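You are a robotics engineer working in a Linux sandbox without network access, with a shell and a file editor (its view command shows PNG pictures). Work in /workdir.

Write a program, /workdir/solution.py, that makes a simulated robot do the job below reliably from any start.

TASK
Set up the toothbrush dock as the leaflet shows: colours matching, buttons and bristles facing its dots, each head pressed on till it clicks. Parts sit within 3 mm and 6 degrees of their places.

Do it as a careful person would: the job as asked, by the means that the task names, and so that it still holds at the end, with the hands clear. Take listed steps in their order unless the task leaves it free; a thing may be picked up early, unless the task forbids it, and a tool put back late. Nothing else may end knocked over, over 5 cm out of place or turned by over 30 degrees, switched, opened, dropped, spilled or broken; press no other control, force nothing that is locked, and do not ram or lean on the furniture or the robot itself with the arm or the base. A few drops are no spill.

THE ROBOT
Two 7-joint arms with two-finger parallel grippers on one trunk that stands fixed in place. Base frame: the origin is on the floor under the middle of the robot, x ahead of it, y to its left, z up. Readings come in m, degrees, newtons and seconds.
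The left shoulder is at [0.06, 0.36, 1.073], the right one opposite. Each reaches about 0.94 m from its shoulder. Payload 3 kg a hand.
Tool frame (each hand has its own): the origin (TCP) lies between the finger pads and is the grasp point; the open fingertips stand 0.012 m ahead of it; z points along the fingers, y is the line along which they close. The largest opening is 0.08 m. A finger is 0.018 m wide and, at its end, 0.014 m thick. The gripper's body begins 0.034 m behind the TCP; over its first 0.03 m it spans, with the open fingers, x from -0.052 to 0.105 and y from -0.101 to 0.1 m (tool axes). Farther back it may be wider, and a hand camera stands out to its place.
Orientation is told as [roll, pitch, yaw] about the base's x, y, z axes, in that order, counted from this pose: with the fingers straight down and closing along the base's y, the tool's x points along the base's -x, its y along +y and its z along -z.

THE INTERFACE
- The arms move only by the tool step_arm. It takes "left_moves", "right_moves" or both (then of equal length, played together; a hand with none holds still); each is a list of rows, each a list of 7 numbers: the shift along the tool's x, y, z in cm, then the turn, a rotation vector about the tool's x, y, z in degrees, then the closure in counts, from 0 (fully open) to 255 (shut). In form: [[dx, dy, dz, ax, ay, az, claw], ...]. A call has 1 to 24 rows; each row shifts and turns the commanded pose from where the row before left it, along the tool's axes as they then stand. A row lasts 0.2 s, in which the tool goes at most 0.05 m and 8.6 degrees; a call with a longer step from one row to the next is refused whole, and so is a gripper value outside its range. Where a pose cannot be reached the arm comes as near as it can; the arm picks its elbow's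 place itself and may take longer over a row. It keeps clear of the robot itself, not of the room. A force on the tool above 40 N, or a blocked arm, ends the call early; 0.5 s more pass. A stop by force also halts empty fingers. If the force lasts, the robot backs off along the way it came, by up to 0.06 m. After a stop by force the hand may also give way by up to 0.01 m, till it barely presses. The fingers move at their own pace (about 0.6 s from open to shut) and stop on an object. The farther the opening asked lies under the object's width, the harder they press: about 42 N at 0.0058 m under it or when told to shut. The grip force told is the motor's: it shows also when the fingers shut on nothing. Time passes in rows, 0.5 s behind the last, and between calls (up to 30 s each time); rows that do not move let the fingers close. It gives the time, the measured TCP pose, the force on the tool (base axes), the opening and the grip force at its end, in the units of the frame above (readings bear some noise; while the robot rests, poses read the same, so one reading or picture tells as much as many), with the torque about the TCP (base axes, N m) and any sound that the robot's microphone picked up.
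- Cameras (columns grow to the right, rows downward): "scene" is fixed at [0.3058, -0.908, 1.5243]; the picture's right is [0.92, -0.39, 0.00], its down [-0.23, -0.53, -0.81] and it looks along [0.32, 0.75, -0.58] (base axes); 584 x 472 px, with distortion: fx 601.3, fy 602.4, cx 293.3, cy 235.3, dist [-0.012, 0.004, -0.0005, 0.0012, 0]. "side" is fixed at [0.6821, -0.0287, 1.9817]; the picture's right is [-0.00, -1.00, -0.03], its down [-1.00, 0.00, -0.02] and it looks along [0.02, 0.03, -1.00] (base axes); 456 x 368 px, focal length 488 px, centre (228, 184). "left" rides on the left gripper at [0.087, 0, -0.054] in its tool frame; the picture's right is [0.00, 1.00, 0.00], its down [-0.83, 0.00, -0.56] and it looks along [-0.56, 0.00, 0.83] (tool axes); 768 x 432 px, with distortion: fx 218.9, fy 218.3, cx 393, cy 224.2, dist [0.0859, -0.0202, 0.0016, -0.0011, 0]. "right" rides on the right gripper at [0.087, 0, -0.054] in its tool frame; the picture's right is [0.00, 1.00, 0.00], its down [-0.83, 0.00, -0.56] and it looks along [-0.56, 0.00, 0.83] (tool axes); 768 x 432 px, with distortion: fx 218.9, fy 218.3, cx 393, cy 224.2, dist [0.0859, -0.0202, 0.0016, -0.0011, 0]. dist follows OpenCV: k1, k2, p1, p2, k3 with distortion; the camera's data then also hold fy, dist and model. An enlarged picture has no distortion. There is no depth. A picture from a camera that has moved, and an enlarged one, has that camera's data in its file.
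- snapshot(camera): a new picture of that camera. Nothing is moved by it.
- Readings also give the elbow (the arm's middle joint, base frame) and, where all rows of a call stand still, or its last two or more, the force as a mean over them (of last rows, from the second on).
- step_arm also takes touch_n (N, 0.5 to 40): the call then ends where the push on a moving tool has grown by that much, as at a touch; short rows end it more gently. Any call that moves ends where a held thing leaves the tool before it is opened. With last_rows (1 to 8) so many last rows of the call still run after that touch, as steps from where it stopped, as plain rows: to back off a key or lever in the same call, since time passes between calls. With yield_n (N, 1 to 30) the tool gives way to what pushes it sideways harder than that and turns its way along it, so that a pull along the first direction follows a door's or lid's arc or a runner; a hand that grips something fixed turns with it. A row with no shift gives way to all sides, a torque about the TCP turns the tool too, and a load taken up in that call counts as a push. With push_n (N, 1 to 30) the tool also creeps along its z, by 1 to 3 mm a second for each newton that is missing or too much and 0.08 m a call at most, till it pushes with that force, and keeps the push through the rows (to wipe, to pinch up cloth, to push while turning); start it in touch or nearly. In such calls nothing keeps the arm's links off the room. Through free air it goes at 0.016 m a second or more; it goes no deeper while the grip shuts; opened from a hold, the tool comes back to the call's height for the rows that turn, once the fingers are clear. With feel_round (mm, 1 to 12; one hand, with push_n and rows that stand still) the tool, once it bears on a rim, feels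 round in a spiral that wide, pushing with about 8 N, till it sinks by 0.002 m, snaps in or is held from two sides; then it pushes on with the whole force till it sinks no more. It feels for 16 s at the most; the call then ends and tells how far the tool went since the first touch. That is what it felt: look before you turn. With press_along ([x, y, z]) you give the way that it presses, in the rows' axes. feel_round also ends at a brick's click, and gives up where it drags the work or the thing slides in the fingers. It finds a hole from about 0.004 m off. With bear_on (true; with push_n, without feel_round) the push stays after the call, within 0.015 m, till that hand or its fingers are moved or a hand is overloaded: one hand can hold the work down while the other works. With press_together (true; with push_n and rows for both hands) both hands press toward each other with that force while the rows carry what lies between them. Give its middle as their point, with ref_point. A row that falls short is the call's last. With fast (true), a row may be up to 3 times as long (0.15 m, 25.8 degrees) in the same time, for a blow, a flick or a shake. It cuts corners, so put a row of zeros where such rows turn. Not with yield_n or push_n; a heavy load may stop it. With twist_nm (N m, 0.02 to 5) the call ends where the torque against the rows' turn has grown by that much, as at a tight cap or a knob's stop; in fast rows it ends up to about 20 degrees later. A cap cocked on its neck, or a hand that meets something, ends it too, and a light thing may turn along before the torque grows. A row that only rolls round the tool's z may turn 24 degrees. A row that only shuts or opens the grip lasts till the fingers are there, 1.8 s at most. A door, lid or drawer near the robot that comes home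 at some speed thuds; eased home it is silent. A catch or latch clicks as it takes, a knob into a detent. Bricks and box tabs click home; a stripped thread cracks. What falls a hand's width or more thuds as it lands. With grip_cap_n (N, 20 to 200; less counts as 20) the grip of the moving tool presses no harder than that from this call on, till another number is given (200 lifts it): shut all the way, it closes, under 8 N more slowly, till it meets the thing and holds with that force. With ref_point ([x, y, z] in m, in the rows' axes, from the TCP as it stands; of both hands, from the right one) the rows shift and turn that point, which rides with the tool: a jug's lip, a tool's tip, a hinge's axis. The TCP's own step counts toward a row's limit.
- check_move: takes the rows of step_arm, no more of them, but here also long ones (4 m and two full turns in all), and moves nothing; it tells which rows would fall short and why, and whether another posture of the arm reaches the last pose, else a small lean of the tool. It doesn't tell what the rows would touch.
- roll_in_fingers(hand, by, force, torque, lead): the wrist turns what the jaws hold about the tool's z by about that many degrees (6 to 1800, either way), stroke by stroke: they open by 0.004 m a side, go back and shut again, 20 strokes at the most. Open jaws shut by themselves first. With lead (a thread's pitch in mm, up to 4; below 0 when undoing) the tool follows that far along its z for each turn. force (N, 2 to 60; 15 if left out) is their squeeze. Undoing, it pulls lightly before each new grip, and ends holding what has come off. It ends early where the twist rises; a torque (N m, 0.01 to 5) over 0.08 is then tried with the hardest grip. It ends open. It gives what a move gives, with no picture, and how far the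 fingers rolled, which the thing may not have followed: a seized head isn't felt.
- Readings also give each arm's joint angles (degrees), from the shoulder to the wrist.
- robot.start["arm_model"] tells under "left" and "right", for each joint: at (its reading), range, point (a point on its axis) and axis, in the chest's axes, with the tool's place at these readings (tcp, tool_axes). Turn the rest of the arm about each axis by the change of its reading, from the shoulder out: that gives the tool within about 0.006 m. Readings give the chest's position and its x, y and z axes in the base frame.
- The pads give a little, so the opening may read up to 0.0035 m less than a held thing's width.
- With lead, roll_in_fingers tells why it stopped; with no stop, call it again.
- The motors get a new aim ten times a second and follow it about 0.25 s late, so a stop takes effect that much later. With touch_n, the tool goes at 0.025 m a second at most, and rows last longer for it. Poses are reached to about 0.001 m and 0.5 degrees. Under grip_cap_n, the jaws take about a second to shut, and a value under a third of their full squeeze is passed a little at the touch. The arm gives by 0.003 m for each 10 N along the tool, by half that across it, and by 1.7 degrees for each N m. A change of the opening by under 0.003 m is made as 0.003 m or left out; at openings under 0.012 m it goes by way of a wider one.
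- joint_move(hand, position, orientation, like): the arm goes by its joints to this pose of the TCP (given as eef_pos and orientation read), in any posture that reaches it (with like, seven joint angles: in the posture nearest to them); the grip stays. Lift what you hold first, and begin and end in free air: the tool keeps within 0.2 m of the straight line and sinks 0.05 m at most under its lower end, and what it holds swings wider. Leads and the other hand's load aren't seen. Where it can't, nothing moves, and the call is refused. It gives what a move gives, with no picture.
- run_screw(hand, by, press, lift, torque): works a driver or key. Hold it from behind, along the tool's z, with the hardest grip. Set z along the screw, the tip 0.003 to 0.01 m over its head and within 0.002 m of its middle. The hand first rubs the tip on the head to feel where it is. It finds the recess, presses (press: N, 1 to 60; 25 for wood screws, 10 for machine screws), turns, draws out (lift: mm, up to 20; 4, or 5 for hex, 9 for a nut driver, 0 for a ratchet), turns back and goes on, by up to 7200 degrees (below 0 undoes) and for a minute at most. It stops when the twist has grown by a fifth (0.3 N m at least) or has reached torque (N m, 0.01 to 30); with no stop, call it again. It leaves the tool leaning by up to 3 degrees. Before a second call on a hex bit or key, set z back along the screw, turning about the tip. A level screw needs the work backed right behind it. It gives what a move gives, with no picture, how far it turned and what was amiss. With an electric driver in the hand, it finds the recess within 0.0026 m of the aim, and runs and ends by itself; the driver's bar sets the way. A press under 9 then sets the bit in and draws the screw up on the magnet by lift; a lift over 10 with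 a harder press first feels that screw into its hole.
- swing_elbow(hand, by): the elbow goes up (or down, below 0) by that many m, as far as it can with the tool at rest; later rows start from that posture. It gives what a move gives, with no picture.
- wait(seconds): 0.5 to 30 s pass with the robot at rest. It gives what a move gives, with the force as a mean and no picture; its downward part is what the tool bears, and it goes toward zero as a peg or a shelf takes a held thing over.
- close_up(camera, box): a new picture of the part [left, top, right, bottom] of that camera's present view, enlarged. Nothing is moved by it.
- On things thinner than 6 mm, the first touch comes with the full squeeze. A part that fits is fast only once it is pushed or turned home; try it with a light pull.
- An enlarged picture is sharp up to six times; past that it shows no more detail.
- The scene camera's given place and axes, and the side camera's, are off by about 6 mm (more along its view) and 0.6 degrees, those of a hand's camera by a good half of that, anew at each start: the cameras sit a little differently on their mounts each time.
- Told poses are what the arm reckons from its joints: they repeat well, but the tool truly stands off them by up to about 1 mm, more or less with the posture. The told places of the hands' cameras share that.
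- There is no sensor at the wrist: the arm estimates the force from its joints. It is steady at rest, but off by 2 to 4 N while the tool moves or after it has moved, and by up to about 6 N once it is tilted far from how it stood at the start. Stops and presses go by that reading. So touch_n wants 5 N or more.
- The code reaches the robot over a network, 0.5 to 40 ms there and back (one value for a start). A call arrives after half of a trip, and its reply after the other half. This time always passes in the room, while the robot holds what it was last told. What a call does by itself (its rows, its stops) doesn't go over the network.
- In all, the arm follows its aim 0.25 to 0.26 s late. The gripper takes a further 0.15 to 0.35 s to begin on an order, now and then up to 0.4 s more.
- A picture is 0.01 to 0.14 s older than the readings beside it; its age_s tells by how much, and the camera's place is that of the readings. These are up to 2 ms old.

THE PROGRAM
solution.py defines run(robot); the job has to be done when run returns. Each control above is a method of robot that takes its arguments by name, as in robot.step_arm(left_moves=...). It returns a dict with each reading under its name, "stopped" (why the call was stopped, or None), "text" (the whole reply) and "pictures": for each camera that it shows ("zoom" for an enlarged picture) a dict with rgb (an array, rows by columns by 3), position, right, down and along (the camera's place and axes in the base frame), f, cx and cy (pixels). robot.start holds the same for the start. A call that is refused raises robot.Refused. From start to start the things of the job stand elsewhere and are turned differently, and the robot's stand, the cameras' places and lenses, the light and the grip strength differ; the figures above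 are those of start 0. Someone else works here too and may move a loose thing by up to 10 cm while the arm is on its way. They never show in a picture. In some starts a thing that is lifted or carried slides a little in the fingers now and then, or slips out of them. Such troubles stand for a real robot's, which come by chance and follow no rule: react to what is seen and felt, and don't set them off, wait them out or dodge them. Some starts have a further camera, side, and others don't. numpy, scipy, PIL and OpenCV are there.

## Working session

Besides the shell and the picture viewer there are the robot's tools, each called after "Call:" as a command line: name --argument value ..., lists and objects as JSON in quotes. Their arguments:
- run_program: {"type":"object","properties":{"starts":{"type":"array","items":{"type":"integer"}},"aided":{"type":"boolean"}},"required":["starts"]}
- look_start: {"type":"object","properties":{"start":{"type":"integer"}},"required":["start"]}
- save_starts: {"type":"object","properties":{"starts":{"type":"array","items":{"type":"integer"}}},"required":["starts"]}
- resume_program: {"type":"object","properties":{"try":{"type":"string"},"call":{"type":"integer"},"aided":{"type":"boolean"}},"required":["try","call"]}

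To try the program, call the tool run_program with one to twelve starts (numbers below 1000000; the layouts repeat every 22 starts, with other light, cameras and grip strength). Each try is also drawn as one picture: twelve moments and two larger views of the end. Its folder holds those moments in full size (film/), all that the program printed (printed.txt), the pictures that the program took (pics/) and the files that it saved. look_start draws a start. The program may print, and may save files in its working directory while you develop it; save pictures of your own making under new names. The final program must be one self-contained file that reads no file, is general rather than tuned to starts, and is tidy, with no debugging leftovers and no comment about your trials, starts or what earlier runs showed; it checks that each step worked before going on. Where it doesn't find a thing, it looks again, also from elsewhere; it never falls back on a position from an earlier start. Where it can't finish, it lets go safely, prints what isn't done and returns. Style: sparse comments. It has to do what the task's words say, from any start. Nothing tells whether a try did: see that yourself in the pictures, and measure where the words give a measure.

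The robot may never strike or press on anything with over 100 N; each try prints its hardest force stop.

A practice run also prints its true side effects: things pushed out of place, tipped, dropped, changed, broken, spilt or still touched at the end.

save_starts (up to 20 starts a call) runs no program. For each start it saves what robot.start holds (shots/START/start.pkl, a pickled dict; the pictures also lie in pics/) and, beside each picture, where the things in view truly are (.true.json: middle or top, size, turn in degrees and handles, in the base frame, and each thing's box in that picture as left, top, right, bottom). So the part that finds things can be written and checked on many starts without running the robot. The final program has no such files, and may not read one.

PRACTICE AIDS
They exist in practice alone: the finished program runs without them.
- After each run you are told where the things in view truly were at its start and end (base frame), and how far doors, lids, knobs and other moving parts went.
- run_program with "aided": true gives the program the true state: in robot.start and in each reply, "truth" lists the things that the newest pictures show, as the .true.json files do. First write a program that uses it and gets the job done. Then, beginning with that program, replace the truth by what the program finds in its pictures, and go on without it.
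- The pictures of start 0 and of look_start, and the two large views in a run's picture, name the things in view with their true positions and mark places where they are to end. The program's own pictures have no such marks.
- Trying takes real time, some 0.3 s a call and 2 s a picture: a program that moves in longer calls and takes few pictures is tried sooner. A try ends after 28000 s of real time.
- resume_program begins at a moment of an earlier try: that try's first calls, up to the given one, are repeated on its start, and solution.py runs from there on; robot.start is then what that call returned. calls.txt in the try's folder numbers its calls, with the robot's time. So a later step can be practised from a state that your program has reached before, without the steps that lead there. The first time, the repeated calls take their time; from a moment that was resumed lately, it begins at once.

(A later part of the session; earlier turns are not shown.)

```bash
cd /workdir && cat src/f_job.py
```

```text
STEPS = ([("handle", hole) for hole in range(4)] + [(kind, hole) for kind in ("ring", "head") for hole in (3, 2, 1, 0)]
         + [("timer", 4)])
# Heights over the seat in millimetres: of the rim, of a free way in, and below which the part counts as in.
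ENTRIES = {"handle": (22, 0, 9), "timer": (22, 0, 9), "ring": (8, 0, 2.5), "head": (21, 12, 18)}
IN_HAND = {"handle": (1, 0.4, 0.6, 0.5, 1, 0.3), "timer": (1, 0.4, 0.6, 0.5, 1, 0.3),
           "ring": (1, 0.4, 0.1, 0.2, 0.2, 0.2), "head": (1, 0.4, 0.6, 0.7, 1.5, 1)}
# How much better a part has to fit elsewhere in the fingers to count as having slid.
SLIDE_MARGINS = {"handle": 0.02, "timer": 0.05, "ring": 0.16, "head": 0.14}
# The hands' x, y, heading and tilt for each round of looking over the table.
SURVEYS = [[(0.66, 0.36, 0, -15), (0.66, 0.2, 0, -15), (0.62, 0, 0, -15),
            (0.62, -0.05, 0, -15), (0.66, -0.3, 0, -15), (0.66, -0.56, 0, -15)],
           [(0.7, 0.3, 0, -30), (0.68, 0.08, -100, -20), (0.68, -0.12, 100, -20), (0.7, -0.42, 0, -30)],
           [(0.56, 0.3, 0, 0), (0.66, 0.1, -160, -10), (0.66, -0.2, 160, -10), (0.56, -0.42, 0, 0)]]


class Job:
    def __init__(self, robot):
        self.arms = [Arm(robot, "left"), Arm(robot, "right")]
        self.scene = Scene()

    @property
    def holder(self):
        return next((arm for arm in self.arms if arm.load), None)

    def follow(self, arm, goal):
        route = Space(self.scene, [arm.load]).route(arm, goal)
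        # A steep hand draws the elbow sideways fast, so it goes in short legs.
        leg = 5 if max(angle(T[:3, 2], -Z) for T in route) > 30 else len(route)
        for i in range(0, len(route), leg):
            arrived = arm.move(*route[i:i + leg])
            arm.raise_elbow()
            if not arrived:
                raise Trouble(f"the {arm.name} hand was stopped on its way")
        if not near(arm.pose, goal, 0.004, 1.5):
            arm.aim = arm.pose
            arm.move(goal)
        if not near(arm.pose, goal, 0.015, 5):
            arm.aim = arm.pose
            raise Trouble(f"the {arm.name} hand does not get there")

    def park(self, arm):
        if gap(arm.aim, arm.rest)[0] > 0.01:
            self.follow(arm, arm.rest)

    def come_in(self, arm):
        """Feels the way up and inwards for a hand that stands out at the side, among unknown things."""
        if abs(arm.aim[1, 3]) > 0.55 and arm.aim[0, 3] < 0.39:
            arm.move(pose(-0.12 * arm.side * Y) @ arm.aim, touch_n=10)
        for x, z in ((0.54, 1.15), (0.6, 1.2), (0.48, 1.25), (0.54, 1.3)):
            if abs(arm.aim[1, 3]) < 0.46:
                return
            way = [pose((x, y, z), arm.aim[:3, :3]) for y in (arm.aim[1, 3], 0.45 * arm.side)]
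            if not arm.move(*way, touch_n=10):
                arm.move(pose(0.015 * arm.side * Y) @ arm.aim)

    def travel(self, arm, goal):
        for other in self.arms:
            if other is not arm:
                self.park(other)
        self.follow(arm, goal)

    def hover(self, arm, T):
        self.travel(arm, Space(self.scene, [arm.load]).above(T, arm.body))

    def view_from(self, arm, T, points=None):
        self.hover(arm, arm.eased(T))
        return arm.look(points)

    def look_round(self, places):
        views = []
        for x, y, heading, tilt in places:
            arm = self.arms[int(y < 0)]
            if arm.load is None and arm.opening < 0.08:
                self.hover(arm, arm.eased(raised(arm.aim, max(1.0 - arm.aim[2, 3], 0))))
                arm.grip(0.08)
            views.append(self.view_from(arm, pose((x, y, 1.07), hand_axes(heading, tilt))))
        return views

    def calibrate(self, arm):
        dock, views = self.scene.dock.pose, []
        place = (min(dock[0, 3] - 0.07, 0.66), dock[1, 3] + 0.04 * arm.side, dock[2, 3] + 0.18)
        for heading, tilt in ((0, -20), (0, 25), (-120 * arm.side, 0), (45 * arm.side, 0)):
            views.append(self.view_from(arm, pose(place, hand_axes(heading, tilt)), self.scene.dock.points))
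        for spread in ((5, 5, 4, 0.5, 0.5, 1.5), (1, 1, 1, 0.3, 0.3, 0.5)):
            fits = [Fit(DOCK_FACE, dock, [view], spread) for view in views]
            dock, misfit = calibrate(arm, fits, dock)
        if misfit > 0.8 or min(fit.support for fit in fits) < 0.45:
            arm.mount = np.zeros(6)
            raise Trouble("the views of the dock do not agree")
        self.scene.dock.pose, arm.table = dock, dock[2, 3] - DOCK_HEIGHT

    def survey(self):
        """Finds all things anew, from further places as long as some are missing."""
        scene, views = self.scene, []
        carried = [arm.load for arm in self.arms]
        for places, least in zip(SURVEYS, (0.52, 0.48, 0.4)):
            views += self.look_round(places)
            for arm in self.arms:
                scene.balance(arm, views)
            try:
                scene.read_dock(views)
                for arm in self.arms[::-1]:
                    if arm.table is None:
                        self.calibrate(arm)
                scene.table = np.mean([arm.table for arm in self.arms])
                for arm in self.arms:
                    arm.mount[:3] += (arm.table - scene.table) * arm.camera[2, :3]
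                    arm.table = scene.table
                scene.dock.pose[2, 3] = scene.table + DOCK_HEIGHT
                scene.read_table(views)
            except Trouble:
                if places is SURVEYS[-1]:
                    raise
                continue
            scene.read_parts(views, least, carried)
            if all(part.pose is not None for part in scene.parts):
                return

    def locate(self, arm, part):
        """Takes a close look at a part that should lie below the hand."""
        view = arm.look(part.points)
        if part.kind == "dock":
            fit = self.scene.fit_dock(part.pose, [view], 3)
        else:
            fit = self.scene.fit(part, part.pose, [view], 2.5, 0.7)
            if fit.quality < 0.7:
                askew = self.scene.fit(part, part.pose, [view], 4, 3, 7)
                fit = askew if askew.quality > fit.quality + 0.12 else fit
        if fit.quality < 0.45:
            part.not_at.append(part.middle)
            raise Trouble(f"the {part} is not where it was")
        part.adopt(fit)

    def pick(self, part, goals, lift=0.024):
        """Takes the part in a way that suits one of the goals and gives that choice, or None if there is no way."""
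        for looks in range(6):
            choice = choose(self.scene, self.arms, part, goals)
            if choice is None:
                return None
            arm, take = choice.arm, choice.start @ choice.grasp.hand
            known = looks and (part.front_known or not part.upright)
            if known and near(level_with(take, arm.aim), arm.aim, 0.012, 25):
                break
            try:
                self.hover(arm, take)
            except Trouble:
                part.failed_grasps.append(take)
                raise
            if known and looks > 2:
                break
            arm.grip(choice.grasp.opening)
            self.locate(arm, part)
            if not part.front_known and part.upright:
                part.pose = part.pose @ pose(axes=turn(Z, 110))
        else:
            raise Trouble(f"no clear view of the {part}")
        part.pose = choice.start
        if arm.opening != choice.grasp.opening:
            arm.grip(choice.grasp.opening)
        arm.reach(level_with(take, arm.pose))
        arm.lower(raised(take, 0.012))
        if arm.lower(take) < 2.5 * MM:
            arm.grip(0)
            if -4.5 * MM < arm.width - choice.grasp.width < 3 * MM:
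                arm.load, arm.held, part.hole = part, inverse(arm.pose) @ part.pose, None
                arm.held[1, 3] -= apply(arm.held, choice.grasp.hand[:3, 3])[1]
                if part.kind == "dock":
                    # The walls of its holes set the dock square to the fingers.
                    arm.held = pose(axes=turn(swing(arm.held[:3, 2], -Z), 1)) @ arm.held
                arm.gripped = arm.held
                arm.move(raised(arm.aim, lift), step=0.008)
                return choice
            if arm.width < 0.7 * choice.grasp.width:
                part.not_at.append(part.middle)
            arm.grip(choice.grasp.opening)
        part.failed_grasps.append(take)
        raise Trouble(f"the {part} was not gripped")

    def fit_load(self, arm, view):
        """Finds how the part sits in the fingers, also after it has slid."""
        part, T = arm.load, view.hand @ arm.gripped
        screens, spread = self.scene.screens(part, T), IN_HAND[part.kind]
        best = unmoved = Fit(part.shape, T, [view], spread, part.hue, view.hand, screens)
        for pivots in ((0,), (9, -9)):
            for slide, pivot in itertools.product((0, 4, 9, 15, 23, -5), pivots):
                guess = raised(view.hand @ pose(axes=turn(Y, pivot)) @ arm.gripped, -slide * MM)
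                fit = Fit(part.shape, guess, [view], (1.2, 0.6, 2.2, 1, 3.5, spread[5]), part.hue, view.hand, screens)
                if fit.quality > max(best.quality, unmoved.quality + SLIDE_MARGINS[part.kind]):
                    best = fit
            if best.quality > 0.7:
                break
        if best.quality < 0.35:
            raise Trouble(f"the {part} cannot be made out in the fingers")
        part.pose = (with_front(part, best) if part.kind != "timer" and part.front_known else best).pose
        arm.held = inverse(view.hand) @ part.pose
        if best is not unmoved or part.kind == "handle":
            arm.gripped = arm.held

    def fit_seat(self, kind, hole, view):
        scene = self.scene
        if kind in SEAT_HEIGHTS:
            handle = scene.occupant("handle", hole)
            screens = scene.screens(handle, handle.pose)
            fit = Fit(handle.shape, handle.pose, [view], (1.5, 1.5, 0.01, 0.01, 0.01, 0.01), handle.hue, None, screens)
            if fit.support < 0.45:
                raise Trouble(f"the {handle} is not where it was")
            handle.pose = fit.pose
        else:
            fit = scene.fit_dock(scene.dock.pose, [view], 1.5)
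            if fit.support < 0.45:
                raise Trouble("the dock is not where it was")
            scene.move_dock(fit.pose)

    def look_at_seat(self, arm, part, hole):
        wide, deep = (0.012, 0.025) if part.kind in SEAT_HEIGHTS else (0.04, 0)
        around = apply(self.scene.seat(part.kind, hole), box((-wide, wide), (-wide, wide), (-deep, 0.025)))
        return arm.look(np.vstack([part.points, around]))

    def press(self, arm):
        """Pushes the held head down in small steps until it clicks."""
        unloaded, start = arm.force[2], arm.pose[2, 3]
        while not arm.clicked and arm.force[2] - unloaded < 32 and start - arm.aim[2, 3] < 0.055:
            if not arm.move(raised(arm.aim, -2.5 * MM)):
                break
        arm.move(level_with(arm.aim, arm.pose))
        return arm.clicked

    def press_again(self, part, hole):
        """A head stays on its shaft once it is there, since a pull would lift the handle with it."""
        choice = self.pick(part, [self.scene.seat("head", hole)], lift=0)
        if choice is None:
            raise Trouble("there is no way to press the head on")
        arm = choice.arm
        arm.reach(level_with(choice.goal @ inverse(arm.held), arm.pose))
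        arm.clicked = False
        self.press(arm)
        self.release(arm, choice.grasp.opening)
        self.verify(arm, part, hole)

    def release(self, arm, opening):
        arm.load = None
        arm.grip(opening)
        self.hover(arm, arm.aim)

    def insert(self, arm, hole, choice):
        scene, part = self.scene, arm.load
        rim, free, inside = np.array(ENTRIES[part.kind]) * MM
        spin = pose(axes=scene.seat(part.kind, hole)[:3, :3].T @ choice.goal[:3, :3])

        def target(height):
            return raised(scene.seat(part.kind, hole) @ spin, height) @ inverse(arm.held)

        def line_up():
            view = self.look_at_seat(arm, part, hole)
            self.fit_load(arm, view)
            self.fit_seat(part.kind, hole, view)
            room = Space(scene, [part, *scene.hosts(part.pose)]).crowding(target(0), arm.width, arm.width + 3 * MM)
            if np.isinf(room + arm.strain(target(0))):
                raise Trouble(f"the {part} sits badly in the fingers")

        def pressed_on():
            if not self.press(arm):
                self.fit_load(arm, self.look_at_seat(arm, part, hole))
            return arm.clicked or arm.pose[2, 3] < target(inside)[2, 3]

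        self.hover(arm, target(0))
        line_up()
        arm.reach(level_with(target(0), arm.pose))
        for shift in ((0, 0), (0, 0), (1, 0), (-1, 0), (0, 1), (0, -1), (2, 0), (-2, 0)):
            if arm.lower(target(rim + 5 * MM)) > 3 * MM:
                raise Trouble(f"the {part} met something on its way down")
            line_up()
            aside = pose(np.r_[1.2 * MM * arm.pose[:2, :2] @ shift, 0])
            arm.reach(aside @ target(rim + 3 * MM))
            arm.clicked = False
            height = free + arm.lower(aside @ target(free), 6)
            if height < inside and (part.kind != "head" or pressed_on()):
                break
            if abs(height - rim) < 4 * MM:
                # A touch on the rim tells the part's true height in the fingers.
                arm.gripped = arm.held = inverse(arm.pose) @ raised(part.pose, rim - height)
            arm.move(raised(arm.aim, max(target(rim + 6 * MM)[2, 3] - arm.pose[2, 3], 0)), step=0.006)
        else:
            raise Trouble(f"the {part} does not go in")
        self.release(arm, choice.grasp.opening)
        if part.kind == "head" and not arm.clicked:
            raise Trouble("the head did not click")
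        self.verify(arm, part, hole)

    def verify(self, arm, part, hole):
        """Looks whether a part that was let go sits as it should."""
        scene = self.scene
        part.pose = scene.seat(part.kind, hole)
        for _ in range(2):
            view = self.look_at_seat(arm, part, hole)
            self.fit_seat(part.kind, hole, view)
            seat = scene.seat(part.kind, hole)
            seated, high = (scene.fit(part, raised(seat, up), [view], 0.7, 0.5) for up in (0, 8 * MM))
            fit = high if high.quality > seated.quality + 0.08 else seated
            if fit.front_known and fit.quality >= 0.35:
                break
            self.hover(arm, seat @ pose(0.15 * Z, hand_axes(180)))
        part.pose, part.front_known = fit.pose, fit.front_known
        facing = fit.front_known and angle(fit.pose[:3, 0], seat[:3, 0]) < (3.5 if part.kind == "handle" else 6)
        if fit.quality < 0.35 or gap(fit.pose, seat)[0] > 2.8 * MM or not facing:
            raise Trouble(f"the {part} does not sit right")
        part.hole, part.pose = hole, pose((*fit.pose[:2, 3], seat[2, 3]), seat[:3, :3])

    def put_down(self, arm, goals):
        """Stands the held part on the best of these poses."""
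        part = arm.load
        if not goals:
            raise Trouble(f"there is no room for the {part}")
        space, hand = Space(self.scene, [part]), inverse(arm.held)
        ways = [Grasp(cost, hand, arm.width, arm.width + more * MM) for cost, more in ((0, 14), (1.5, 6))]
        landings = [raised(T, 2 * MM) for T in goals]
        costs = np.array([way.cost + space.costs([arm], part, landings, way, True)[0] for way in ways])
        i, k = np.unravel_index((costs + np.arange(len(goals)) / 30).argmin(), costs.shape)
        grasp, goal = ways[i], goals[k]
        if np.isinf(costs.min()):
            level = pose(goal[:3, 3], hand_axes(arm.twist(goal)[1])) @ arm.held
            goal = raised(level, goal[2, 3] - apply(level, part.shape.cloud)[:, 2].min())
        self.hover(arm, goal @ grasp.hand)
        if part.kind != "dock":
            with contextlib.suppress(Trouble):
                self.fit_load(arm, arm.look(part.points))
        target = goal @ inverse(arm.held)
        arm.reach(level_with(target, arm.pose))
        # The dock may have slid, unseen, as far as the fingers reach into it.
        touch, slack = (15, 18 * MM) if part.kind == "dock" else (5, 8 * MM)
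        left = arm.lower(raised(target, -MM), touch)
        if left > slack:
            if part.kind != "dock":
                # Either the spot is taken or the part hangs lower than it seemed.
                self.scene.fixtures.append((CUP, pose(goal[:3, 3])))
                arm.held = inverse(arm.pose) @ raised(part.pose, -left)
            raise Trouble(f"something is in the way of the {part}")
        self.release(arm, grasp.opening if part.kind != "dock" else GRIPS["dock"][2] * MM)
        part.pose = goal
        self.locate(arm, part)

    def shift(self, part, goals):
        """Brings the part to one of the goals, and tells whether there was a way."""
        choice = self.pick(part, goals)
        if choice:
            self.put_down(choice.arm, [choice.goal] + goals)
        return choice is not None

    def set_aside(self, part):
        return self.shift(part, standing_places(self.scene, self.arms, part))

    def make_way(self, part, goals):
        """Stands a lying part up, or else moves the part or a neighbour of it to a better place."""
        scene = self.scene
        if not part.upright:
            goals = standing_places(scene, self.arms, part)
            if self.shift(part, goals):
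                return
            goals = handy_places(scene, self.arms, part, goals)
            if self.shift(part, goals):
                return
        apart = {p: np.linalg.norm(p.middle - part.middle) for p in scene.parts
                 if p is not part and p.hole is None and p.pose is not None}
        nearest = sorted(apart, key=apart.get)[:4]
        for group in itertools.chain(*(itertools.combinations(nearest, n) for n in (1, 2))):
            if choose(scene, self.arms, part, goals, group) and self.set_aside(group[0]):
                return
        if not any(self.set_aside(p) for p in [part] + [p for p in nearest if apart[p] < 0.1]):
            raise Trouble(f"there is no way to take the {part}")

    def place_dock(self):
        scene = self.scene
        goals = dock_places(scene, self.arms)
        if not goals or any(near(scene.dock.pose, T, 0.015, 10) for T in goals[:5]):
            return
        choice = self.pick(scene.dock, goals[:1]) or self.pick(scene.dock, goals)
        if choice:
            self.put_down(choice.arm, [choice.goal])

    def install(self, kind, hole):
        scene = self.scene
        for _ in range(6):
            seat = scene.seat(kind, hole)
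            goals = [seat] if kind in ("handle", "head") else spun(seat)
            parts = [p for p in scene.parts if p.kind == kind and p.hole is None and p.pose is not None
                     and (p.colour is None or p.colour == scene.colours[hole])]
            if not parts:
                raise Trouble(f"a {kind} is missing")
            parts.sort(key=lambda p: (not p.upright, np.linalg.norm(p.middle - seat[:3, 3])))
            if kind == "head" and scene.hosts(parts[0].pose):
                return self.press_again(parts[0], hole)
            for part in parts:
                choice = (part.upright or kind == "timer") and self.pick(part, goals)
                if choice:
                    return self.insert(choice.arm, hole, choice)
            self.make_way(parts[0], goals)
        raise Trouble(f"no {kind} can be brought to its place")

    def empty_hands(self):
        arm = self.holder
        if arm is None:
            return
        arm.grip(0)
        if arm.load.kind == "dock":
            return self.put_down(arm, dock_places(self.scene, self.arms))
        with contextlib.suppress(Trouble):
            self.fit_load(arm, arm.look(arm.load.points))
        self.put_down(arm, standing_places(self.scene, self.arms, arm.load))

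    def recover(self):
        """Frees the hands and looks over the table again."""
        with contextlib.suppress(Trouble):
            self.empty_hands()
        if self.holder is None or self.holder.load.kind != "dock":
            self.survey()
        self.empty_hands()

    def persist(self, step, *arguments):
        for attempt in range(7):
            try:
                if attempt:
                    self.recover()
                return step(*arguments)
            except Trouble as trouble:
                print(f"Trouble: {trouble}.")
        raise Trouble("giving up")

    def undone(self):
        return [(kind, hole) for kind, hole in STEPS if not self.scene.occupant(kind, hole)]

    def work(self):
        for arm in self.arms:
            self.come_in(arm)
        self.persist(self.survey)
        self.persist(self.place_dock)
        for kind, hole in STEPS:
            self.persist(self.install, kind, hole)

    def withdraw(self):
        with contextlib.suppress(Trouble):
            self.empty_hands()
        for arm in self.arms:
            with contextlib.suppress(Trouble):
                if arm.load:
                    arm.lower(raised(arm.pose, self.scene.table - arm.load.points[:, 2].min()), 15)
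                    self.release(arm, min(arm.width + 0.012, 0.08))
        for arm in self.arms:
            with contextlib.suppress(Trouble):
                self.park(arm)


def run(robot):
    job = Job(robot)
    try:
        job.work()
    except Exception as error:
        print(f"Stopped: {error}.")
    job.withdraw()
    missing = ", ".join(f"{kind} at hole {hole + 1}" for kind, hole in job.undone())
    print(f"Not done: {missing}." if missing else "The dock is set up.")
```

```bash
cd /workdir && ls runs/046_start506 | head -40; sed -n 44,54p runs/046_start506/calls.txt | cut -c1-400; grep truth runs/046_start506/log.txt | head -5; cat src/a_base.py
```

```text
calls.txt
film
film.png
log.txt
pics
printed.txt
solution.py
v0046_locate.jpg
v0072_locate.jpg
v0095_locate.jpg
v0107_locate.jpg
v0113_locate.jpg
v0122_held.jpg
v0125_held.jpg
v0130_verify.jpg
v0135_locate.jpg
v0139_locate.jpg
v0143_locate.jpg
v0147_locate.jpg
v0156_held.jpg
v0159_held.jpg
v0164_verify.jpg
v0167_locate.jpg
v0176_held.jpg
v0179_held.jpg
v0184_verify.jpg
v0189_locate.jpg
v0192_locate.jpg
v0201_held.jpg
v0204_held.jpg
v0209_verify.jpg
v0214_locate.jpg
v0222_held.jpg
v0225_held.jpg
v0230_verify.jpg
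v0233_locate.jpg
v0240_held.jpg
v0243_held.jpg
v0248_verify.jpg
v0252_locate.jpg
44 142.4 s step_arm
45 143.9 s step_arm
46 143.9 s close_up
47 145.0 s step_arm
48 146.8 s step_arm
49 147.9 s step_arm
50 148.9 s step_arm
51 152.4 s step_arm
52 153.7 s step_arm
53 158.5 s step_arm
54 158.5 s close_up
"""Sets up the toothbrush dock: handles, marker rings, brush heads, then the sand timer.

Poses are 4x4 matrices in metres. A part's frame has its origin in the foot, z along
its axis and x towards its button or bristles. The dock's frame lies in the mouth of
the middle hole, with x towards the dots and y towards the timer's hole.
"""
import collections
import contextlib
import itertools
import re

import cv2
import numpy as np
from scipy.ndimage import gaussian_filter1d, maximum_filter1d
from scipy.optimize import least_squares
from scipy.spatial import ConvexHull, cKDTree
from scipy.spatial.transform import Rotation

MM = 0.001
X, Y, Z = np.eye(3)
FINGERS_DOWN = np.diag([-1.0, 1.0, -1.0])
CAMERA_PLACE = np.array([0.087, 0.0, -0.054])


class Trouble(Exception):
    """A step did not work out and may be tried again."""


def turn(axis, degrees):
    return cv2.Rodrigues(np.radians(degrees) * np.asarray(axis, float))[0]


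def pose(place=(0, 0, 0), axes=np.eye(3)):
    T = np.eye(4)
    T[:3, :3], T[:3, 3] = axes, place
    return T


def inverse(T):
    return pose(-T[:3, 3] @ T[:3, :3], T[:3, :3].T)


def apply(T, points):
    return np.asarray(points) @ T[:3, :3].T + T[:3, 3]


def raised(T, by):
    return pose(by * Z) @ T


def level_with(T, other):
    return raised(T, other[2, 3] - T[2, 3])


def unit(v):
    return v / np.maximum(np.linalg.norm(v, axis=-1, keepdims=True), 1e-12)


def wrap(degrees):
    return (degrees + 180) % 360 - 180


def bearing(v):
    return float(np.degrees(np.arctan2(v[1], v[0])))


def angle(a, b):
    return float(np.degrees(np.arccos(np.clip(unit(a) @ unit(b), -1, 1))))


def gap(A, B):
    """Distance and angle between two poses."""
    cosine = (np.trace(A[:3, :3].T @ B[:3, :3]) - 1) / 2
    return np.linalg.norm(A[:3, 3] - B[:3, 3]), float(np.degrees(np.arccos(np.clip(cosine, -1, 1))))


def near(A, B, metres, degrees):
    distance, turned_by = gap(A, B)
    return distance < metres and turned_by < degrees


def swing(a, b):
    """Rotation vector, in degrees, that takes direction a to b the shortest way."""
    return unit(np.cross(a, b)) * angle(a, b)


def excess(value, limit, scale):
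    return (np.maximum(value - limit, 0) / scale) ** 2


def shortfall(value, wanted, scale):
    return excess(wanted, value, scale)


def hand_axes(heading, tilt=0.0):
    """The camera trails the heading; a tilt points the fingers along the heading."""
    return turn(Z, heading) @ turn(Y, -tilt) @ FINGERS_DOWN


def told_camera(picture):
    u, _, vt = np.linalg.svd(np.array([picture[k] for k in ("right", "down", "along")]).T)
    return pose(picture["position"], u @ vt)


class Arm:
    def __init__(self, robot, name):
        self.robot, self.name = robot, name
        self.side = 1 if name == "left" else -1
        joint = robot.start["arm_model"][name]["point"][0]
        self.shoulder = np.array(robot.start["chest position"]) + joint
        self.load = self.held = self.gripped = None
        self.clicked = False
        self.read(robot.start)
        self.aim, self.opening = self.pose, self.width
        self.lens = robot.snapshot(camera=name)["pictures"][name]
        self.camera = inverse(self.pose) @ told_camera(self.lens)
        self.mount, self.gains = np.zeros(6), np.ones(3, np.float32)
        self.rest = pose((0.45, 0.38 * self.side, 1.08), hand_axes(0))
        self.table = None

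    @property
    def body(self):
        """Points of the hand and of what it holds, in the tool's frame."""
        return HAND.cloud if self.load is None else np.vstack([HAND.cloud, apply(self.held, self.load.shape.cloud)])

    def read(self, reply):
        told = Rotation.from_euler("xyz", reply[self.name + "_orientation"], degrees=True)
        self.pose = pose(reply[self.name + "_eef_pos"], told.as_matrix() @ FINGERS_DOWN)
        self.width = reply[self.name + "_grip_width"]
        self.force = np.array(reply[self.name + "_force"])
        self.joints = reply[self.name + "_joint angles"]
        self.clicked |= bool(re.search("heard.*(snap|click)", reply["text"]))
        if self.load:
            self.load.pose = self.pose @ self.held

    def twist(self, T):
        """Degrees from the middle of the wrist's range, and the heading at that middle."""
        R, away = T[..., :3, :3] @ FINGERS_DOWN, T[..., :3, 3] - self.shoulder
        heading = np.degrees(np.arctan2(R[..., 1, 0] - R[..., 0, 1], R[..., 0, 0] + R[..., 1, 1]))
        middle = np.degrees(np.arctan2(away[..., 1], away[..., 0])) - 45 * self.side
        return wrap(heading - middle), middle

    def wrist(self, T):
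        along, flange = T[..., :3, 2], T[..., :3, 3] - 0.207 * T[..., :3, 2]
        back = self.shoulder - flange
        return flange + 0.088 * unit(back - along * (back * along).sum(-1, keepdims=True))

    def forearm(self, T):
        wrist = self.wrist(T)
        return wrist + np.outer([0, 0.05, 0.1, 0.15, 0.2], unit(self.shoulder + 0.1 * Z - wrist))

    def bend(self, T):
        """Degrees by which the wrist bends back from the forearm."""
        along, away = T[..., :3, 2], self.wrist(T) - self.shoulder
        stretch = np.linalg.norm(away, axis=-1)
        forearm = np.arccos(np.minimum((stretch + 0.0476 / stretch) / 0.786, 1)) - np.arcsin(away[..., 2] / stretch)
        return 12 + np.degrees(forearm - np.arctan2(-along[..., 2], (along * unit(away * (1, 1, 0))).sum(-1)))

    def strain(self, T):
        """A cost that grows towards the limits of the arm and is endless beyond them."""
        stretch = np.linalg.norm(self.wrist(T) - self.shoulder, axis=-1)
        tilt = np.degrees(np.arccos(np.clip(-T[..., 2, 2], -1, 1)))
        twist, bend = np.abs(self.twist(T)[0]) + np.maximum(tilt - 25, 0), self.bend(T)
        cost = excess(stretch, 0.67, 0.03) + excess(twist, 135, 18) + excess(tilt, 40, 15) + excess(bend, 18, 10)
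        return np.where((stretch > 0.715) | (twist > 160) | (tilt > 63) | (bend > 31), np.inf, cost)

    def eased(self, T):
        """The pose, drawn towards the shoulder if the arm would have to stretch."""
        for _ in range(20):
            if np.linalg.norm(self.wrist(T) - self.shoulder) > 0.693:
                T = pose(0.01 * unit((self.shoulder - T[:3, 3]) * (1, 1, 0))) @ T
        return T

    def split(self, T):
        return np.r_[T[:3, 3], swing(-Z, T[:3, 2]), sum(self.twist(T))]

    def between(self, A, B, step, swivel):
        a, b = self.split(A), self.split(B)
        degrees = np.linalg.norm(b[3:6] - a[3:6]) + abs(b[6] - a[6])
        n = max(1, int(np.ceil(max(np.linalg.norm(b[:3] - a[:3]) / step, degrees / swivel))))
        return [pose(q[:3], turn(q[3:6], 1) @ hand_axes(q[6])) for q in np.linspace(a, b, n + 1)[1:]]

    def path(self, goals, step, swivel):
        return [T for A, B in zip(goals, goals[1:]) for T in self.between(A, B, step, swivel)]

    def rows(self, poses):
        claw = int(np.clip(round(255 * (1 - self.opening / 0.08)), 0, 255))
        steps = [inverse(A) @ B for A, B in zip([self.aim] + poses, poses)]
        return [[*(100 * D[:3, 3]).tolist(), *Rotation.from_matrix(D[:3, :3]).as_rotvec(degrees=True).tolist(), claw]
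                for D in steps]

    def play(self, poses, **options):
        """Runs the poses as rows; tells whether they all ran."""
        for i in range(0, len(poses), 24):
            batch = poses[i:i + 24]
            try:
                reply = self.robot.step_arm(**{self.name + "_moves": self.rows(batch)}, **options)
            except self.robot.Refused as refusal:
                raise Trouble(f"a move was refused: {refusal}") from refusal
            self.read(reply)
            passed = self.path([self.aim, *batch], 0.2 * MM, 1) if reply["stopped"] else batch[-1:]
            self.aim = min(passed, key=lambda T: np.dot(gap(T, self.pose), (1, MM)))
            if self.load and self.width < 2.5 * MM:
                lost, self.load = self.load, None
                raise Trouble(f"the {lost} slipped out")
            if reply["stopped"]:
                return False
        return True

    def move(self, *goals, step=0.03, **options):
        poses = self.path([self.aim, *goals], step, 7.5)
        return self.play(poses + poses[-1:], **options)

    def reach(self, T, **options):
        """A short move that makes up for the offset between aim and pose."""
        return self.move(T @ inverse(self.pose) @ self.aim, **options)

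    def lower(self, T, touch=7):
        """Goes down to the pose or to a touch, and gives the height that is left."""
        for attempt in range(4):
            before = self.pose[2, 3]
            if self.reach(T, step=0.006, touch_n=touch) or (attempt and before - self.pose[2, 3] < 1.5 * MM):
                break
        return self.pose[2, 3] - T[2, 3]

    def raise_elbow(self):
        """Keeps the elbow from wandering out sideways over many moves."""
        if abs(self.joints[2]) > 20:
            with contextlib.suppress(self.robot.Refused):
                self.read(self.robot.swing_elbow(hand=self.name, by=0.3))

    def grip(self, opening):
        self.opening = opening
        self.play([self.aim])

    def look(self, points=None):
        """An enlarged picture round the points, or a wide one."""
        lens = self.lens
        size = np.array(lens["rgb"].shape[1::-1])
        middle, half = size * [0.51, 0.47], size / 3
        if points is not None:
            local = apply(inverse(self.pose @ self.camera), points)
            local[:, 2] = np.maximum(local[:, 2], 0.6 * np.linalg.norm(local[:, :2], axis=1))
            matrix = np.array([[lens["f"], 0, lens["cx"]], [0, lens.get("fy", lens["f"]), lens["cy"]], [0, 0, 1]])
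            distortion = np.array(lens.get("dist", np.zeros(5)))
            pixels = cv2.projectPoints(local, np.zeros(3), np.zeros(3), matrix, distortion)[0]
            low, high = pixels.min((0, 1)), pixels.max((0, 1))
            middle, half = (low + high) / 2, np.clip((high - low) / 2 + 9, size / 14, size / 2)
        middle = np.clip(middle, half, size - half)
        frame = [int(v) for v in (*(middle - half), *(middle + half))]
        return View(self, self.robot.close_up(camera=self.name, box=frame)["pictures"]["zoom"])
```

```bash
cd /workdir && cat src/e_plan.py; cat src/b_shapes.py
```

```text
# Height of the grip on the part's axis, width there, and opening for the approach, in millimetres.
GRIPS = {"dock": (-1, 27, 34), "handle": (116, 22, 34), "ring": (4, 20, 31),
         "head": (71, 11.5, 25), "timer": (80, 25.5, 38)}
LYING_GRIPS = {"handle": [(98, 24, 38), (108, 23, 37)] + [(height, 26, 40) for height in (70, 52, 32, 12)],
               "head": [(72, 12.5, 30), (48, 7, 24), (8, 15.5, 29), (58, 6.5, 24), (28, 12, 26)],
               "timer": [(height, 25.5, 38) for height in (60, 83, 35, 7, 21)], "ring": [(4, 20, 31)]}
TILTS = {"dock": (12,), "handle": (12, 25), "ring": (12, 24), "head": (12, 25), "timer": (15, 28, 40)}
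Grasp = collections.namedtuple("Grasp", "cost hand width opening")
Choice = collections.namedtuple("Choice", "cost arm start grasp goal")


def box_gaps(boxes, points):
    """The distance from each box to the nearest of the points."""
    beyond = (np.maximum(np.maximum(low - points, points - high), 0) for low, high in boxes.transpose(0, 2, 1))
    return np.sqrt([np.einsum("ni,ni->n", b, b).min(initial=1) for b in beyond])


def spun(T, by=10):
    return [T @ pose(axes=turn(Z, spin)) for spin in range(0, 360, by)]


class Space:
    """The room that the known things leave free."""
    CELL, MARGIN = 4 * MM, 28 * MM

    def __init__(self, scene, without=()):
        self.scene = scene
        self.points = np.vstack([np.empty((0, 3))] + [apply(T, shape.cloud) for shape, T in scene.things(without)])
        self.tree = cKDTree(self.points)
        heights = np.full((250, 500), scene.table + TRAY_FLOOR)
        np.maximum.at(heights, self.cells(self.points), self.points[:, 2])
        self.heights = cv2.dilate(heights, cv2.getStructuringElement(cv2.MORPH_ELLIPSE, (9, 9)))

    def cells(self, points):
        return tuple(np.clip((points[:, :2] - (0.3, -1)) / self.CELL, 0, (249, 499)).astype(int).T)

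    def safe_height(self, T, body):
        """The least height of a hand so placed at which the body's points clear all things."""
        points = apply(T, body)
        return T[2, 3] + (self.heights[self.cells(points)] - points[:, 2]).max() + self.MARGIN

    def above(self, T, body):
        return raised(T, max(self.safe_height(T, body) - T[2, 3], 0))

    def route(self, arm, goal):
        """Hand poses that rise, cross and sink, no higher than the things on the way ask for."""
        line, body = [arm.aim] + arm.between(arm.aim, goal, 0.025, 7), arm.body
        needed = maximum_filter1d([self.safe_height(T, body) for T in line], 3)
        needed = np.maximum(needed, [T[2, 3] for T in line])
        if arm.load is None and np.linalg.norm(goal[:2, 3] - arm.aim[:2, 3]) > 0.04:
            needed = np.maximum(needed, self.scene.table + 0.19)
        heights = np.minimum(np.maximum.accumulate(needed), np.maximum.accumulate(needed[::-1])[::-1])
        crossing = [raised(T, z - T[2, 3]) for T, z in zip(line, heights)]
        return crossing[:1] + crossing + crossing[-1:] + [goal]

    def crowding(self, T, width, opening):
        """A cost for how near the hand comes to things while it opens or shuts here."""
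        boxes = hand_boxes(opening)
        lowest = T[2, 3] + (boxes * T[2, :3, None]).min(2).sum(1) - self.scene.floor(T[:3, 3])
        if lowest[:6].min() < 0.3 * MM or lowest[6:].min() < 8 * MM:
            return np.inf
        boxes[:3, 1, 0], boxes[3:6, 1, 1] = width / 2, -width / 2
        gaps = box_gaps(boxes, apply(inverse(T), self.points[self.tree.query_ball_point(apply(T, -0.1 * Z), 0.2)]))
        least = min(gaps[:6].min(), gaps[6:].min() - 3 * MM)
        return shortfall(least, 10 * MM, 5 * MM) if least > MM else np.inf

    def blocks_view(self, T, place):
        eye = apply(T, CAMERA_PLACE)
        ray = place + np.outer(np.arange(0.012, np.linalg.norm(eye - place), 0.003), unit(eye - place))
        return self.tree.query(ray, distance_upper_bound=0.004)[0].min(initial=1) < 0.004

    def costs(self, arms, part, poses, grasp, loaded):
        """For each arm and each pose of the part, the cost of holding it there with this grasp."""
        hands = np.array(poses) @ grasp.hand
        found = np.array([arm.strain(hands) for arm in arms])
        body = np.vstack([HAND.cloud, apply(inverse(grasp.hand), part.shape.cloud)])
        for i in np.flatnonzero(np.isfinite(found).any(0)):
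            found[:, i] += self.crowding(hands[i], grasp.width, grasp.opening)
            if np.isfinite(found[:, i]).any():
                over = self.above(hands[i], body)
                eye = hands[i] if loaded else raised(hands[i], 0.05)
                found[:, i] += 1.5 * self.blocks_view(eye, apply(poses[i], part.shape.middle * [1, 1, not loaded]))
                for k, arm in enumerate(arms):
                    room = self.tree.query(arm.forearm(hands[i]), distance_upper_bound=0.1)[0].min()
                    found[k, i] += arm.strain(over) + (shortfall(room, 0.09, 0.02) if room > 0.068 else np.inf)
        return found


def upright_ways(part):
    """Cost, pose in the part's frame, width and opening of each grasp on a standing part."""
    height, width, opening = np.array(GRIPS[part.kind]) * MM
    places = [(0, side * HOLE_PITCH / 2, height) for side in (1, -1)] if part.kind == "dock" else [height * Z]
    headings = {"handle": range(0, 360, 10), "head": (0, 180), "dock": (0, 180)}.get(part.kind, [180])
    tilts = [0] + [sign * tilt for tilt in TILTS[part.kind] for sign in (1, -1)]
    asides = (0, 4, -4) if part.kind == "ring" else [0]
    for place, heading, tilt, aside in itertools.product(places, headings, tilts, asides):
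        cost = 0.15 * abs(aside) + (tilt / (13 if part.kind in ("ring", "dock") else 22)) ** 2
        if part.kind in ("handle", "head"):
            # The camera should see the button or the bristles.
            cost += min(excess(abs(heading - 180), 35, 22), 2.5)
        yield cost, pose(place, hand_axes(heading, tilt)) @ pose(aside * MM * X), width, opening


def lying_ways(part):
    down, cloud = bearing(-part.pose[2, :3]), part.shape.cloud
    for rank, (height, width, opening) in enumerate(np.array(LYING_GRIPS[part.kind]) * MM):
        depths = cloud[np.abs(cloud[:, 2] - height) < 3 * MM, 0]
        for (flip, sign), tilt in itertools.product(((0, 1), (180, -1)), (45, 52, 60, 75, 90, 105, 120)):
            hand = pose(((depths.min() + depths.max()) / 2, 0, height), hand_axes(down + flip, sign * tilt))
            if box_gaps(PALM * MM, apply(inverse(hand), cloud)).min() > 3 * MM:
                yield 0.4 * rank, hand, width, opening
            if tilt == 90 and width > 22 * MM:
                # A thick part can be taken by the very fingertips, over a tray's wall.
                yield 3 + 40 * abs(height - 55 * MM), hand @ pose(-11 * MM * Z), width, opening


def grasps(part, floor):
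    """The ways to hold the part with the fingertips clear of what it rests on, cheapest first."""
    bottom, found = max(part.points[:, 2].min(), floor), []
    for cost, hand, width, opening in upright_ways(part) if part.upright else lying_ways(part):
        hand = part.pose @ hand
        lift = max(bottom + 1.5 * MM - apply(hand, np.array([(9, 0, 12), (-9, 0, 12)]) * MM)[:, 2].min(), 0)
        found.append(Grasp(cost + 100 * lift, inverse(part.pose) @ raised(hand, lift), width, opening))
    if part.kind != "dock":
        found += [grasp._replace(cost=grasp.cost + 1.5, opening=grasp.width + 5.5 * MM) for grasp in found]
    return sorted(found, key=lambda grasp: grasp.cost)


def choose(scene, arms, part, goals, without=()):
    """The best arm, grasp and goal for taking the part to one of the goals, or None."""
    if not goals:
        return None
    starts = spun(part.pose) if part.kind in ("ring", "timer") and part.upright else [part.pose]
    here, there = (Space(scene, [part, *without, *scene.hosts(T)]) for T in (part.pose, goals[0]))
    best = Choice(np.inf, None, None, None, None)
    for grasp in grasps(part, scene.floor(part.middle)):
        if grasp.cost >= best.cost:
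            break
        taking = here.costs(arms, part, starts, grasp, False)
        if taking.min() + grasp.cost >= best.cost:
            continue
        putting = there.costs(arms, part, goals, grasp, True)
        takes, puts = np.array(starts) @ grasp.hand, np.array(goals) @ grasp.hand
        taking += [3 * sum(near(T, bad, 0.008, 25) for bad in part.failed_grasps) for T in takes]
        for arm, take, put in zip(arms, taking, putting):
            twists = arm.twist(takes)[0]
            detour = np.abs(twists - arm.twist(arm.aim)[0]) / 300 + np.linalg.norm(part.middle - arm.aim[:3, 3])
            total = grasp.cost + (take + detour)[:, None] + put + np.abs(twists[:, None] - arm.twist(puts)[0]) / 500
            i, k = np.unravel_index(total.argmin(), total.shape)
            if total[i, k] < best.cost:
                best = Choice(total[i, k], arm, starts[i], grasp, goals[k])
    return best if best.arm else None


def free_spots(scene, arms, part):
    """Roomy spots of the table or the trays, best first."""
    right, left = (T[1, 3] for T in scene.trays)
    xs, ys = np.arange(scene.front + 0.05, 0.82, 0.015), np.arange(right - 0.12, left + 0.12, 0.015)
    spots = np.array(box(xs, ys, [scene.table + 0.1]))
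    others = np.vstack([p.points for p in [scene.dock, *scene.parts] if p.pose is not None and p is not part])
    room = cKDTree(Space(scene, [part]).points[:, :2]).query(spots[:, :2])[0]
    cost = np.where(room > 0.022, shortfall(room, 0.04, 0.012), np.inf)
    cost += shortfall(cKDTree(others[:, :2]).query(spots[:, :2])[0], 0.12, 0.035)
    cost += shortfall(spots[:, 0], scene.front + 0.09, 0.03) + 3 * np.linalg.norm(spots - part.middle, axis=1)
    for arm in arms:
        strain = arm.strain(np.array([pose(spot, hand_axes(-45 * arm.side)) for spot in spots]))
        cost += strain if arm.load else np.minimum(strain, 2)
    while np.isfinite(cost.min()):
        spot = spots[cost.argmin()]
        yield np.array([*spot[:2], scene.floor(spot)])
        cost[np.linalg.norm(spots - spot, axis=1) < 0.06] = np.inf


def standing_places(scene, arms, part):
    return [T for spot in itertools.islice(free_spots(scene, arms, part), 6) for T in spun(pose(spot), 20)]


def lying_places(scene, arms, part, axes):
    """Poses in which the part would lie free, turned about the vertical from these axes."""
    around = cKDTree(Space(scene, [part]).points[:, :2])
    for spot, heading in itertools.product(itertools.islice(free_spots(scene, arms, part), 16), range(0, 360, 30)):
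        T = pose(spot, turn(Z, heading) @ axes) @ pose(-part.shape.middle)
        points = apply(T, part.shape.cloud)
        if around.query(points[:, :2])[0].min() > 0.01 and points[:, 0].min() > scene.front + 0.03:
            yield raised(T, spot[2] + 1.5 * MM - points[:, 2].min())


def handy_places(scene, arms, part, goals):
    """Places to lay a lying part from which it could be taken to one of the goals."""
    def handy(T):
        laid = Part(part.kind, part.colour)
        laid.pose = T
        return choose(scene, arms, laid, goals, [part])

    axis = part.pose[:3, 2]
    level = turn(swing(axis, axis * (1, 1, 0)), 1) @ part.pose[:3, :3]
    return list(itertools.islice(filter(handy, lying_places(scene, arms, part, level)), 12))


def dock_places(scene, arms):
    """Poses, best first, in which the dock stands free with its holes in easy reach of both arms."""
    z, reach = scene.table + DOCK_HEIGHT, pose((0, 0, 0.19), hand_axes(180))
    poses = np.array([pose((x, y, z), turn(Z, heading)) for x in np.arange(scene.front + 0.06, 0.76, 0.01)
                      for y in np.arange(-0.2, 0.2, 0.01) for heading in range(-45, 46, 15)])
    cost = sum(np.minimum(arm.strain(poses @ pose((0, y * HOLE_PITCH, 0)) @ reach), 6) for arm in arms for y in (-2, 1))
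    outline = np.array(slab(42, 125, 16, (0, 0)))[::4] * MM + 6 * MM * X
    outline = np.vstack([outline, np.array(box((-36, 48), range(-100, 101, 20), [0])) * MM])
    points = (outline @ poses[:, :3, :3].transpose(0, 2, 1) + poses[:, None, :3, 3])[..., :2]
    room = cKDTree(Space(scene, [scene.dock]).points[:, :2]).query(points, distance_upper_bound=0.06)[0].min(1)
    inside = points[..., 0].min(1) - scene.front
    cost += shortfall(room, 0.04, 0.02) + shortfall(inside, 0.07, 0.035) + np.abs(poses[:, 1, 0]) / 2
    usable = (room > 0.011) & (inside > 0.015)
    return [poses[i] for i in np.argsort(cost) if usable[i] and scene.tray_at(poses[i, :3, 3]) is None][:20]


class Shape:
    """Convex solids, each given by its corners in millimetres. That share of the tinted ones shows their colour."""

    def __init__(self, spacing, plain=(), tinted=(), share=0.7, edges_within=None):
        self.share, self.planes, lines, skin = share, [], [], []
        chance = np.random.default_rng(0)
        for index, corners in enumerate([*plain, *tinted]):
            hull = ConvexHull(np.asarray(corners, float) * MM)
            self.planes.append(np.unique(hull.equations.round(7), axis=0))
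            for face, (triangle, neighbours) in enumerate(zip(hull.points[hull.simplices], hull.neighbors)):
                normal = hull.equations[face, :3]
                for k, other in enumerate(neighbours):
                    a, b, beyond = triangle[k - 1], triangle[k - 2], hull.equations[other, :3]
                    n = int(np.linalg.norm(b - a) / (spacing * MM) + chance.random())
                    if other > face and normal @ beyond < 0.99999:
                        lines += [np.r_[a + (b - a) * (i + 0.5) / n, unit(b - a), normal, beyond] for i in range(n)]
                area = np.linalg.norm(np.cross(triangle[1] - triangle[0], triangle[2] - triangle[0])) / 2
                n = int(area / (1.5 * spacing * MM) ** 2 + chance.random())
                skin += [np.r_[w @ triangle, normal, index >= len(plain)] for w in chance.dirichlet([1, 1, 1], n)]
        self.lines, self.skin = np.array(lines), np.array(skin)
        self.tint = self.skin[self.skin[:, 6] > 0, :6]
        points = np.vstack([self.lines[:, :3], self.skin[:, :3]])
        self.cloud = points[np.unique(np.round(points / (1.2 * spacing * MM)), axis=0, return_index=True)[1]]
        self.low, self.high = points.min(0), points.max(0)
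        self.middle, self.size = (self.low + self.high) / 2, np.linalg.norm(self.high - self.low)
        if edges_within:
            low, high = np.array(edges_within).T * MM
            self.lines = self.lines[((self.lines[:, :3] > low) & (self.lines[:, :3] < high)).all(1)]

    def hides(self, points, eye):
        hidden = np.zeros(len(points), bool)
        for planes in self.planes:
            start = points @ planes[:, :3].T + planes[:, 3] + 0.03 * MM
            slope = (eye - points) @ planes[:, :3].T
            crossing = -start / np.where(np.abs(slope) < 1e-12, 1e-12, slope)
            enters = np.where(slope < 0, crossing, 0).max(1).clip(0)
            hidden |= enters < np.where(slope >= 0, crossing, 1).min(1)
        return hidden

    def outline(self, eye):
        """Points and directions of the contours and creases that show from the eye."""
        ray = eye - self.lines[:, :3]
        a, b = self.lines[:, 6:9], self.lines[:, 9:]
        front_a, front_b = (ray * a).sum(1) > 0, (ray * b).sum(1) > 0
        lines = self.lines[(front_a != front_b) | (front_a & ((a * b).sum(1) < 0.5))]
        return lines[~self.hides(lines[:, :3], eye), :6]

    def patches(self, eye):
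        facing = self.tint[(unit(eye - self.tint[:, :3]) * self.tint[:, 3:]).sum(1) > 0.3, :3]
        return facing[~self.hides(facing, eye)]


def turned(*profile, at=(0, 0), sides=32):
    spokes = np.arange(sides) * 2 * np.pi / sides
    return [(at[0] + r * np.cos(a), at[1] + r * np.sin(a), z) for z, r in profile for a in spokes]


def box(xs, ys, zs):
    return list(itertools.product(xs, ys, zs))


def slab(half_x, half_y, radius, zs):
    return [p for x, y, _ in box((radius - half_x, half_x - radius), (radius - half_y, half_y - radius), (0,))
            for p in turned((zs[0], radius), (zs[1], radius), at=(x, y), sides=16)]


def plate(xs, *half_outline):
    return [(x, side * y, z) for x in xs for side in (1, -1) for y, z in half_outline]


HOLE_PITCH, HOLE_DEPTH, DOCK_HEIGHT, DOT_AHEAD = 48 * MM, 22 * MM, 30 * MM, 31 * MM
TRAY_FLOOR, TRAY_HALF = 6 * MM, np.array([135, 115]) * MM

DOCK_MARKS = ([turned((-1, 13.55), (0.05, 13.55), at=(0, 48 * k)) for k in range(-2, 3)]
              + [turned((-1, 7.25), (0.05, 7.25), at=(31, 48 * k)) for k in range(-2, 2)])
DOCK = Shape(4, [[(x + 6, y, z) for x, y, z in slab(42, 125, 16, (-30, 0))], *DOCK_MARKS])
DOCK_FACE = Shape(3, [slab(60, 140, 5, (-2, 0)), *DOCK_MARKS], edges_within=[(-50, 50), (-120, 120), (-1, 1)])
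TRAY_RIM = Shape(4, [slab(135, 115, 12, (14, 16))])
TRAY_WALLS = Shape(3, [box((-130, 130), (y - 2, y + 2), (0, 16.5)) for y in (-113, 113)]
                   + [box((x - 2, x + 2), (-110, 110), (0, 16.5)) for x in (-133, 133)])
TUB = Shape(6, [slab(150, 94, 20, (0, 90))], edges_within=[(-160, -80), (-100, 100), (-1, 100)])
LEAFLET = Shape(12, [[(x + 0.45 * z, y, z) for x, y, z in box((0, 3), (-300, 300), (0, 290))]])
CUP = Shape(4, [turned((0, 17.5), (20, 17.5), sides=16)])
STAND = Shape(3, [turned((0, 9), (3, 9), (20, 2), sides=8)])
PEG = Shape(3, [turned((0, 5.5), (7, 5.5), sides=8)])

HANDLE_BODY = turned((0, 11.8), (1.5, 13), (74, 13), (100, 12), (118, 10.6))
BODY = Shape(6, [HANDLE_BODY])
BUTTON = Shape(0.6, [[(x, y, 79.6 + z) for y, z, _ in turned((0, 5.05), sides=24)
                      for x in (13.25 - 0.06 * z, np.sqrt((13.2 - z / 26) ** 2 - y * y))]])
TUFT_ENDS = [[(x, y, z) for y, z, x in turned((11.28, 1.4), (11.3, 1.4), at=(across, 66.75 + 3 * row), sides=12)]
             for row in (0, 1, 5, 2, 3, 4) for across in (-3.1, 0, 3.1)]
TUFTS = Shape(0.6, TUFT_ENDS[:9], TUFT_ENDS[9:])
SHAPES = {
    "dock": DOCK,
    "handle": Shape(2, [turned((117, 6), (126, 6)), turned((125, 2), (146, 2), (147, 1.4), sides=16),
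                        turned((28.9, 13.1), (30.1, 13.1))], [HANDLE_BODY]),
    "ring": Shape(0.8, [turned((-0.05, 7.25), (8.1, 7.25)), turned((0, 9.9), (8, 9.9))],
                  [turned((0, 9.9), (0.6, 10.5), (7.4, 10.5), (8, 9.9))]),
    "head": Shape(1.2, [turned((0, 7.9), (13.6, 7.7), (46, 3.2)), turned((38, 4.25), (63, 3.05)),
                        plate((-2.2, 2), (2, 60.1), (5.7, 66), (5.7, 80.9), (2.8, 85.5)),
                        plate((1, 11.2), (3.2, 65.4), (4.5, 66.7), (4.5, 81.5), (3.2, 82.8))],
                  [plate((1, 11.25), (4.55, 71.3), (4.55, 80.2))], 0.4),
    "timer": Shape(2, [turned((11, 12.5), (79, 12.5))],
                   [turned((0, 11.5), (1.5, 13), (12, 13)), turned((78, 13), (88.5, 13), (90, 11.5))], 0.4),
}
FINGER = np.array([[(-9, 9), (0, 14), (-7.5, 12)], [(-10, 10), (0, 20), (-20, -7.5)], [(-11, 11), (0, 26), (-34, -20)]])
PALM = np.array([[(-21, 21), (-103, 103), (-60, -34)], [(-25, 25), (-103, 103), (-114, -60)],
                 [(-56, -21), (-17, 17), (-84, -46)], [(76, 113), (-13, 13), (-85, -51)],
                 [(21, 85), (-13, 13), (-100, -74)], [(-45, 45), (-45, 95), (-260, -114)]])


def hand_boxes(opening):
    """Boxes as (box, axis, low or high) in the tool's frame; the six finger boxes come first."""
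    finger = FINGER * MM + np.array([0, opening / 2, 0])[:, None]
    other = finger.copy()
    other[:, 1] = -finger[:, 1, ::-1]
    return np.concatenate([finger, other, PALM * MM])


HAND = Shape(5, [box(*sides / MM) for sides in hand_boxes(0.038)])
```

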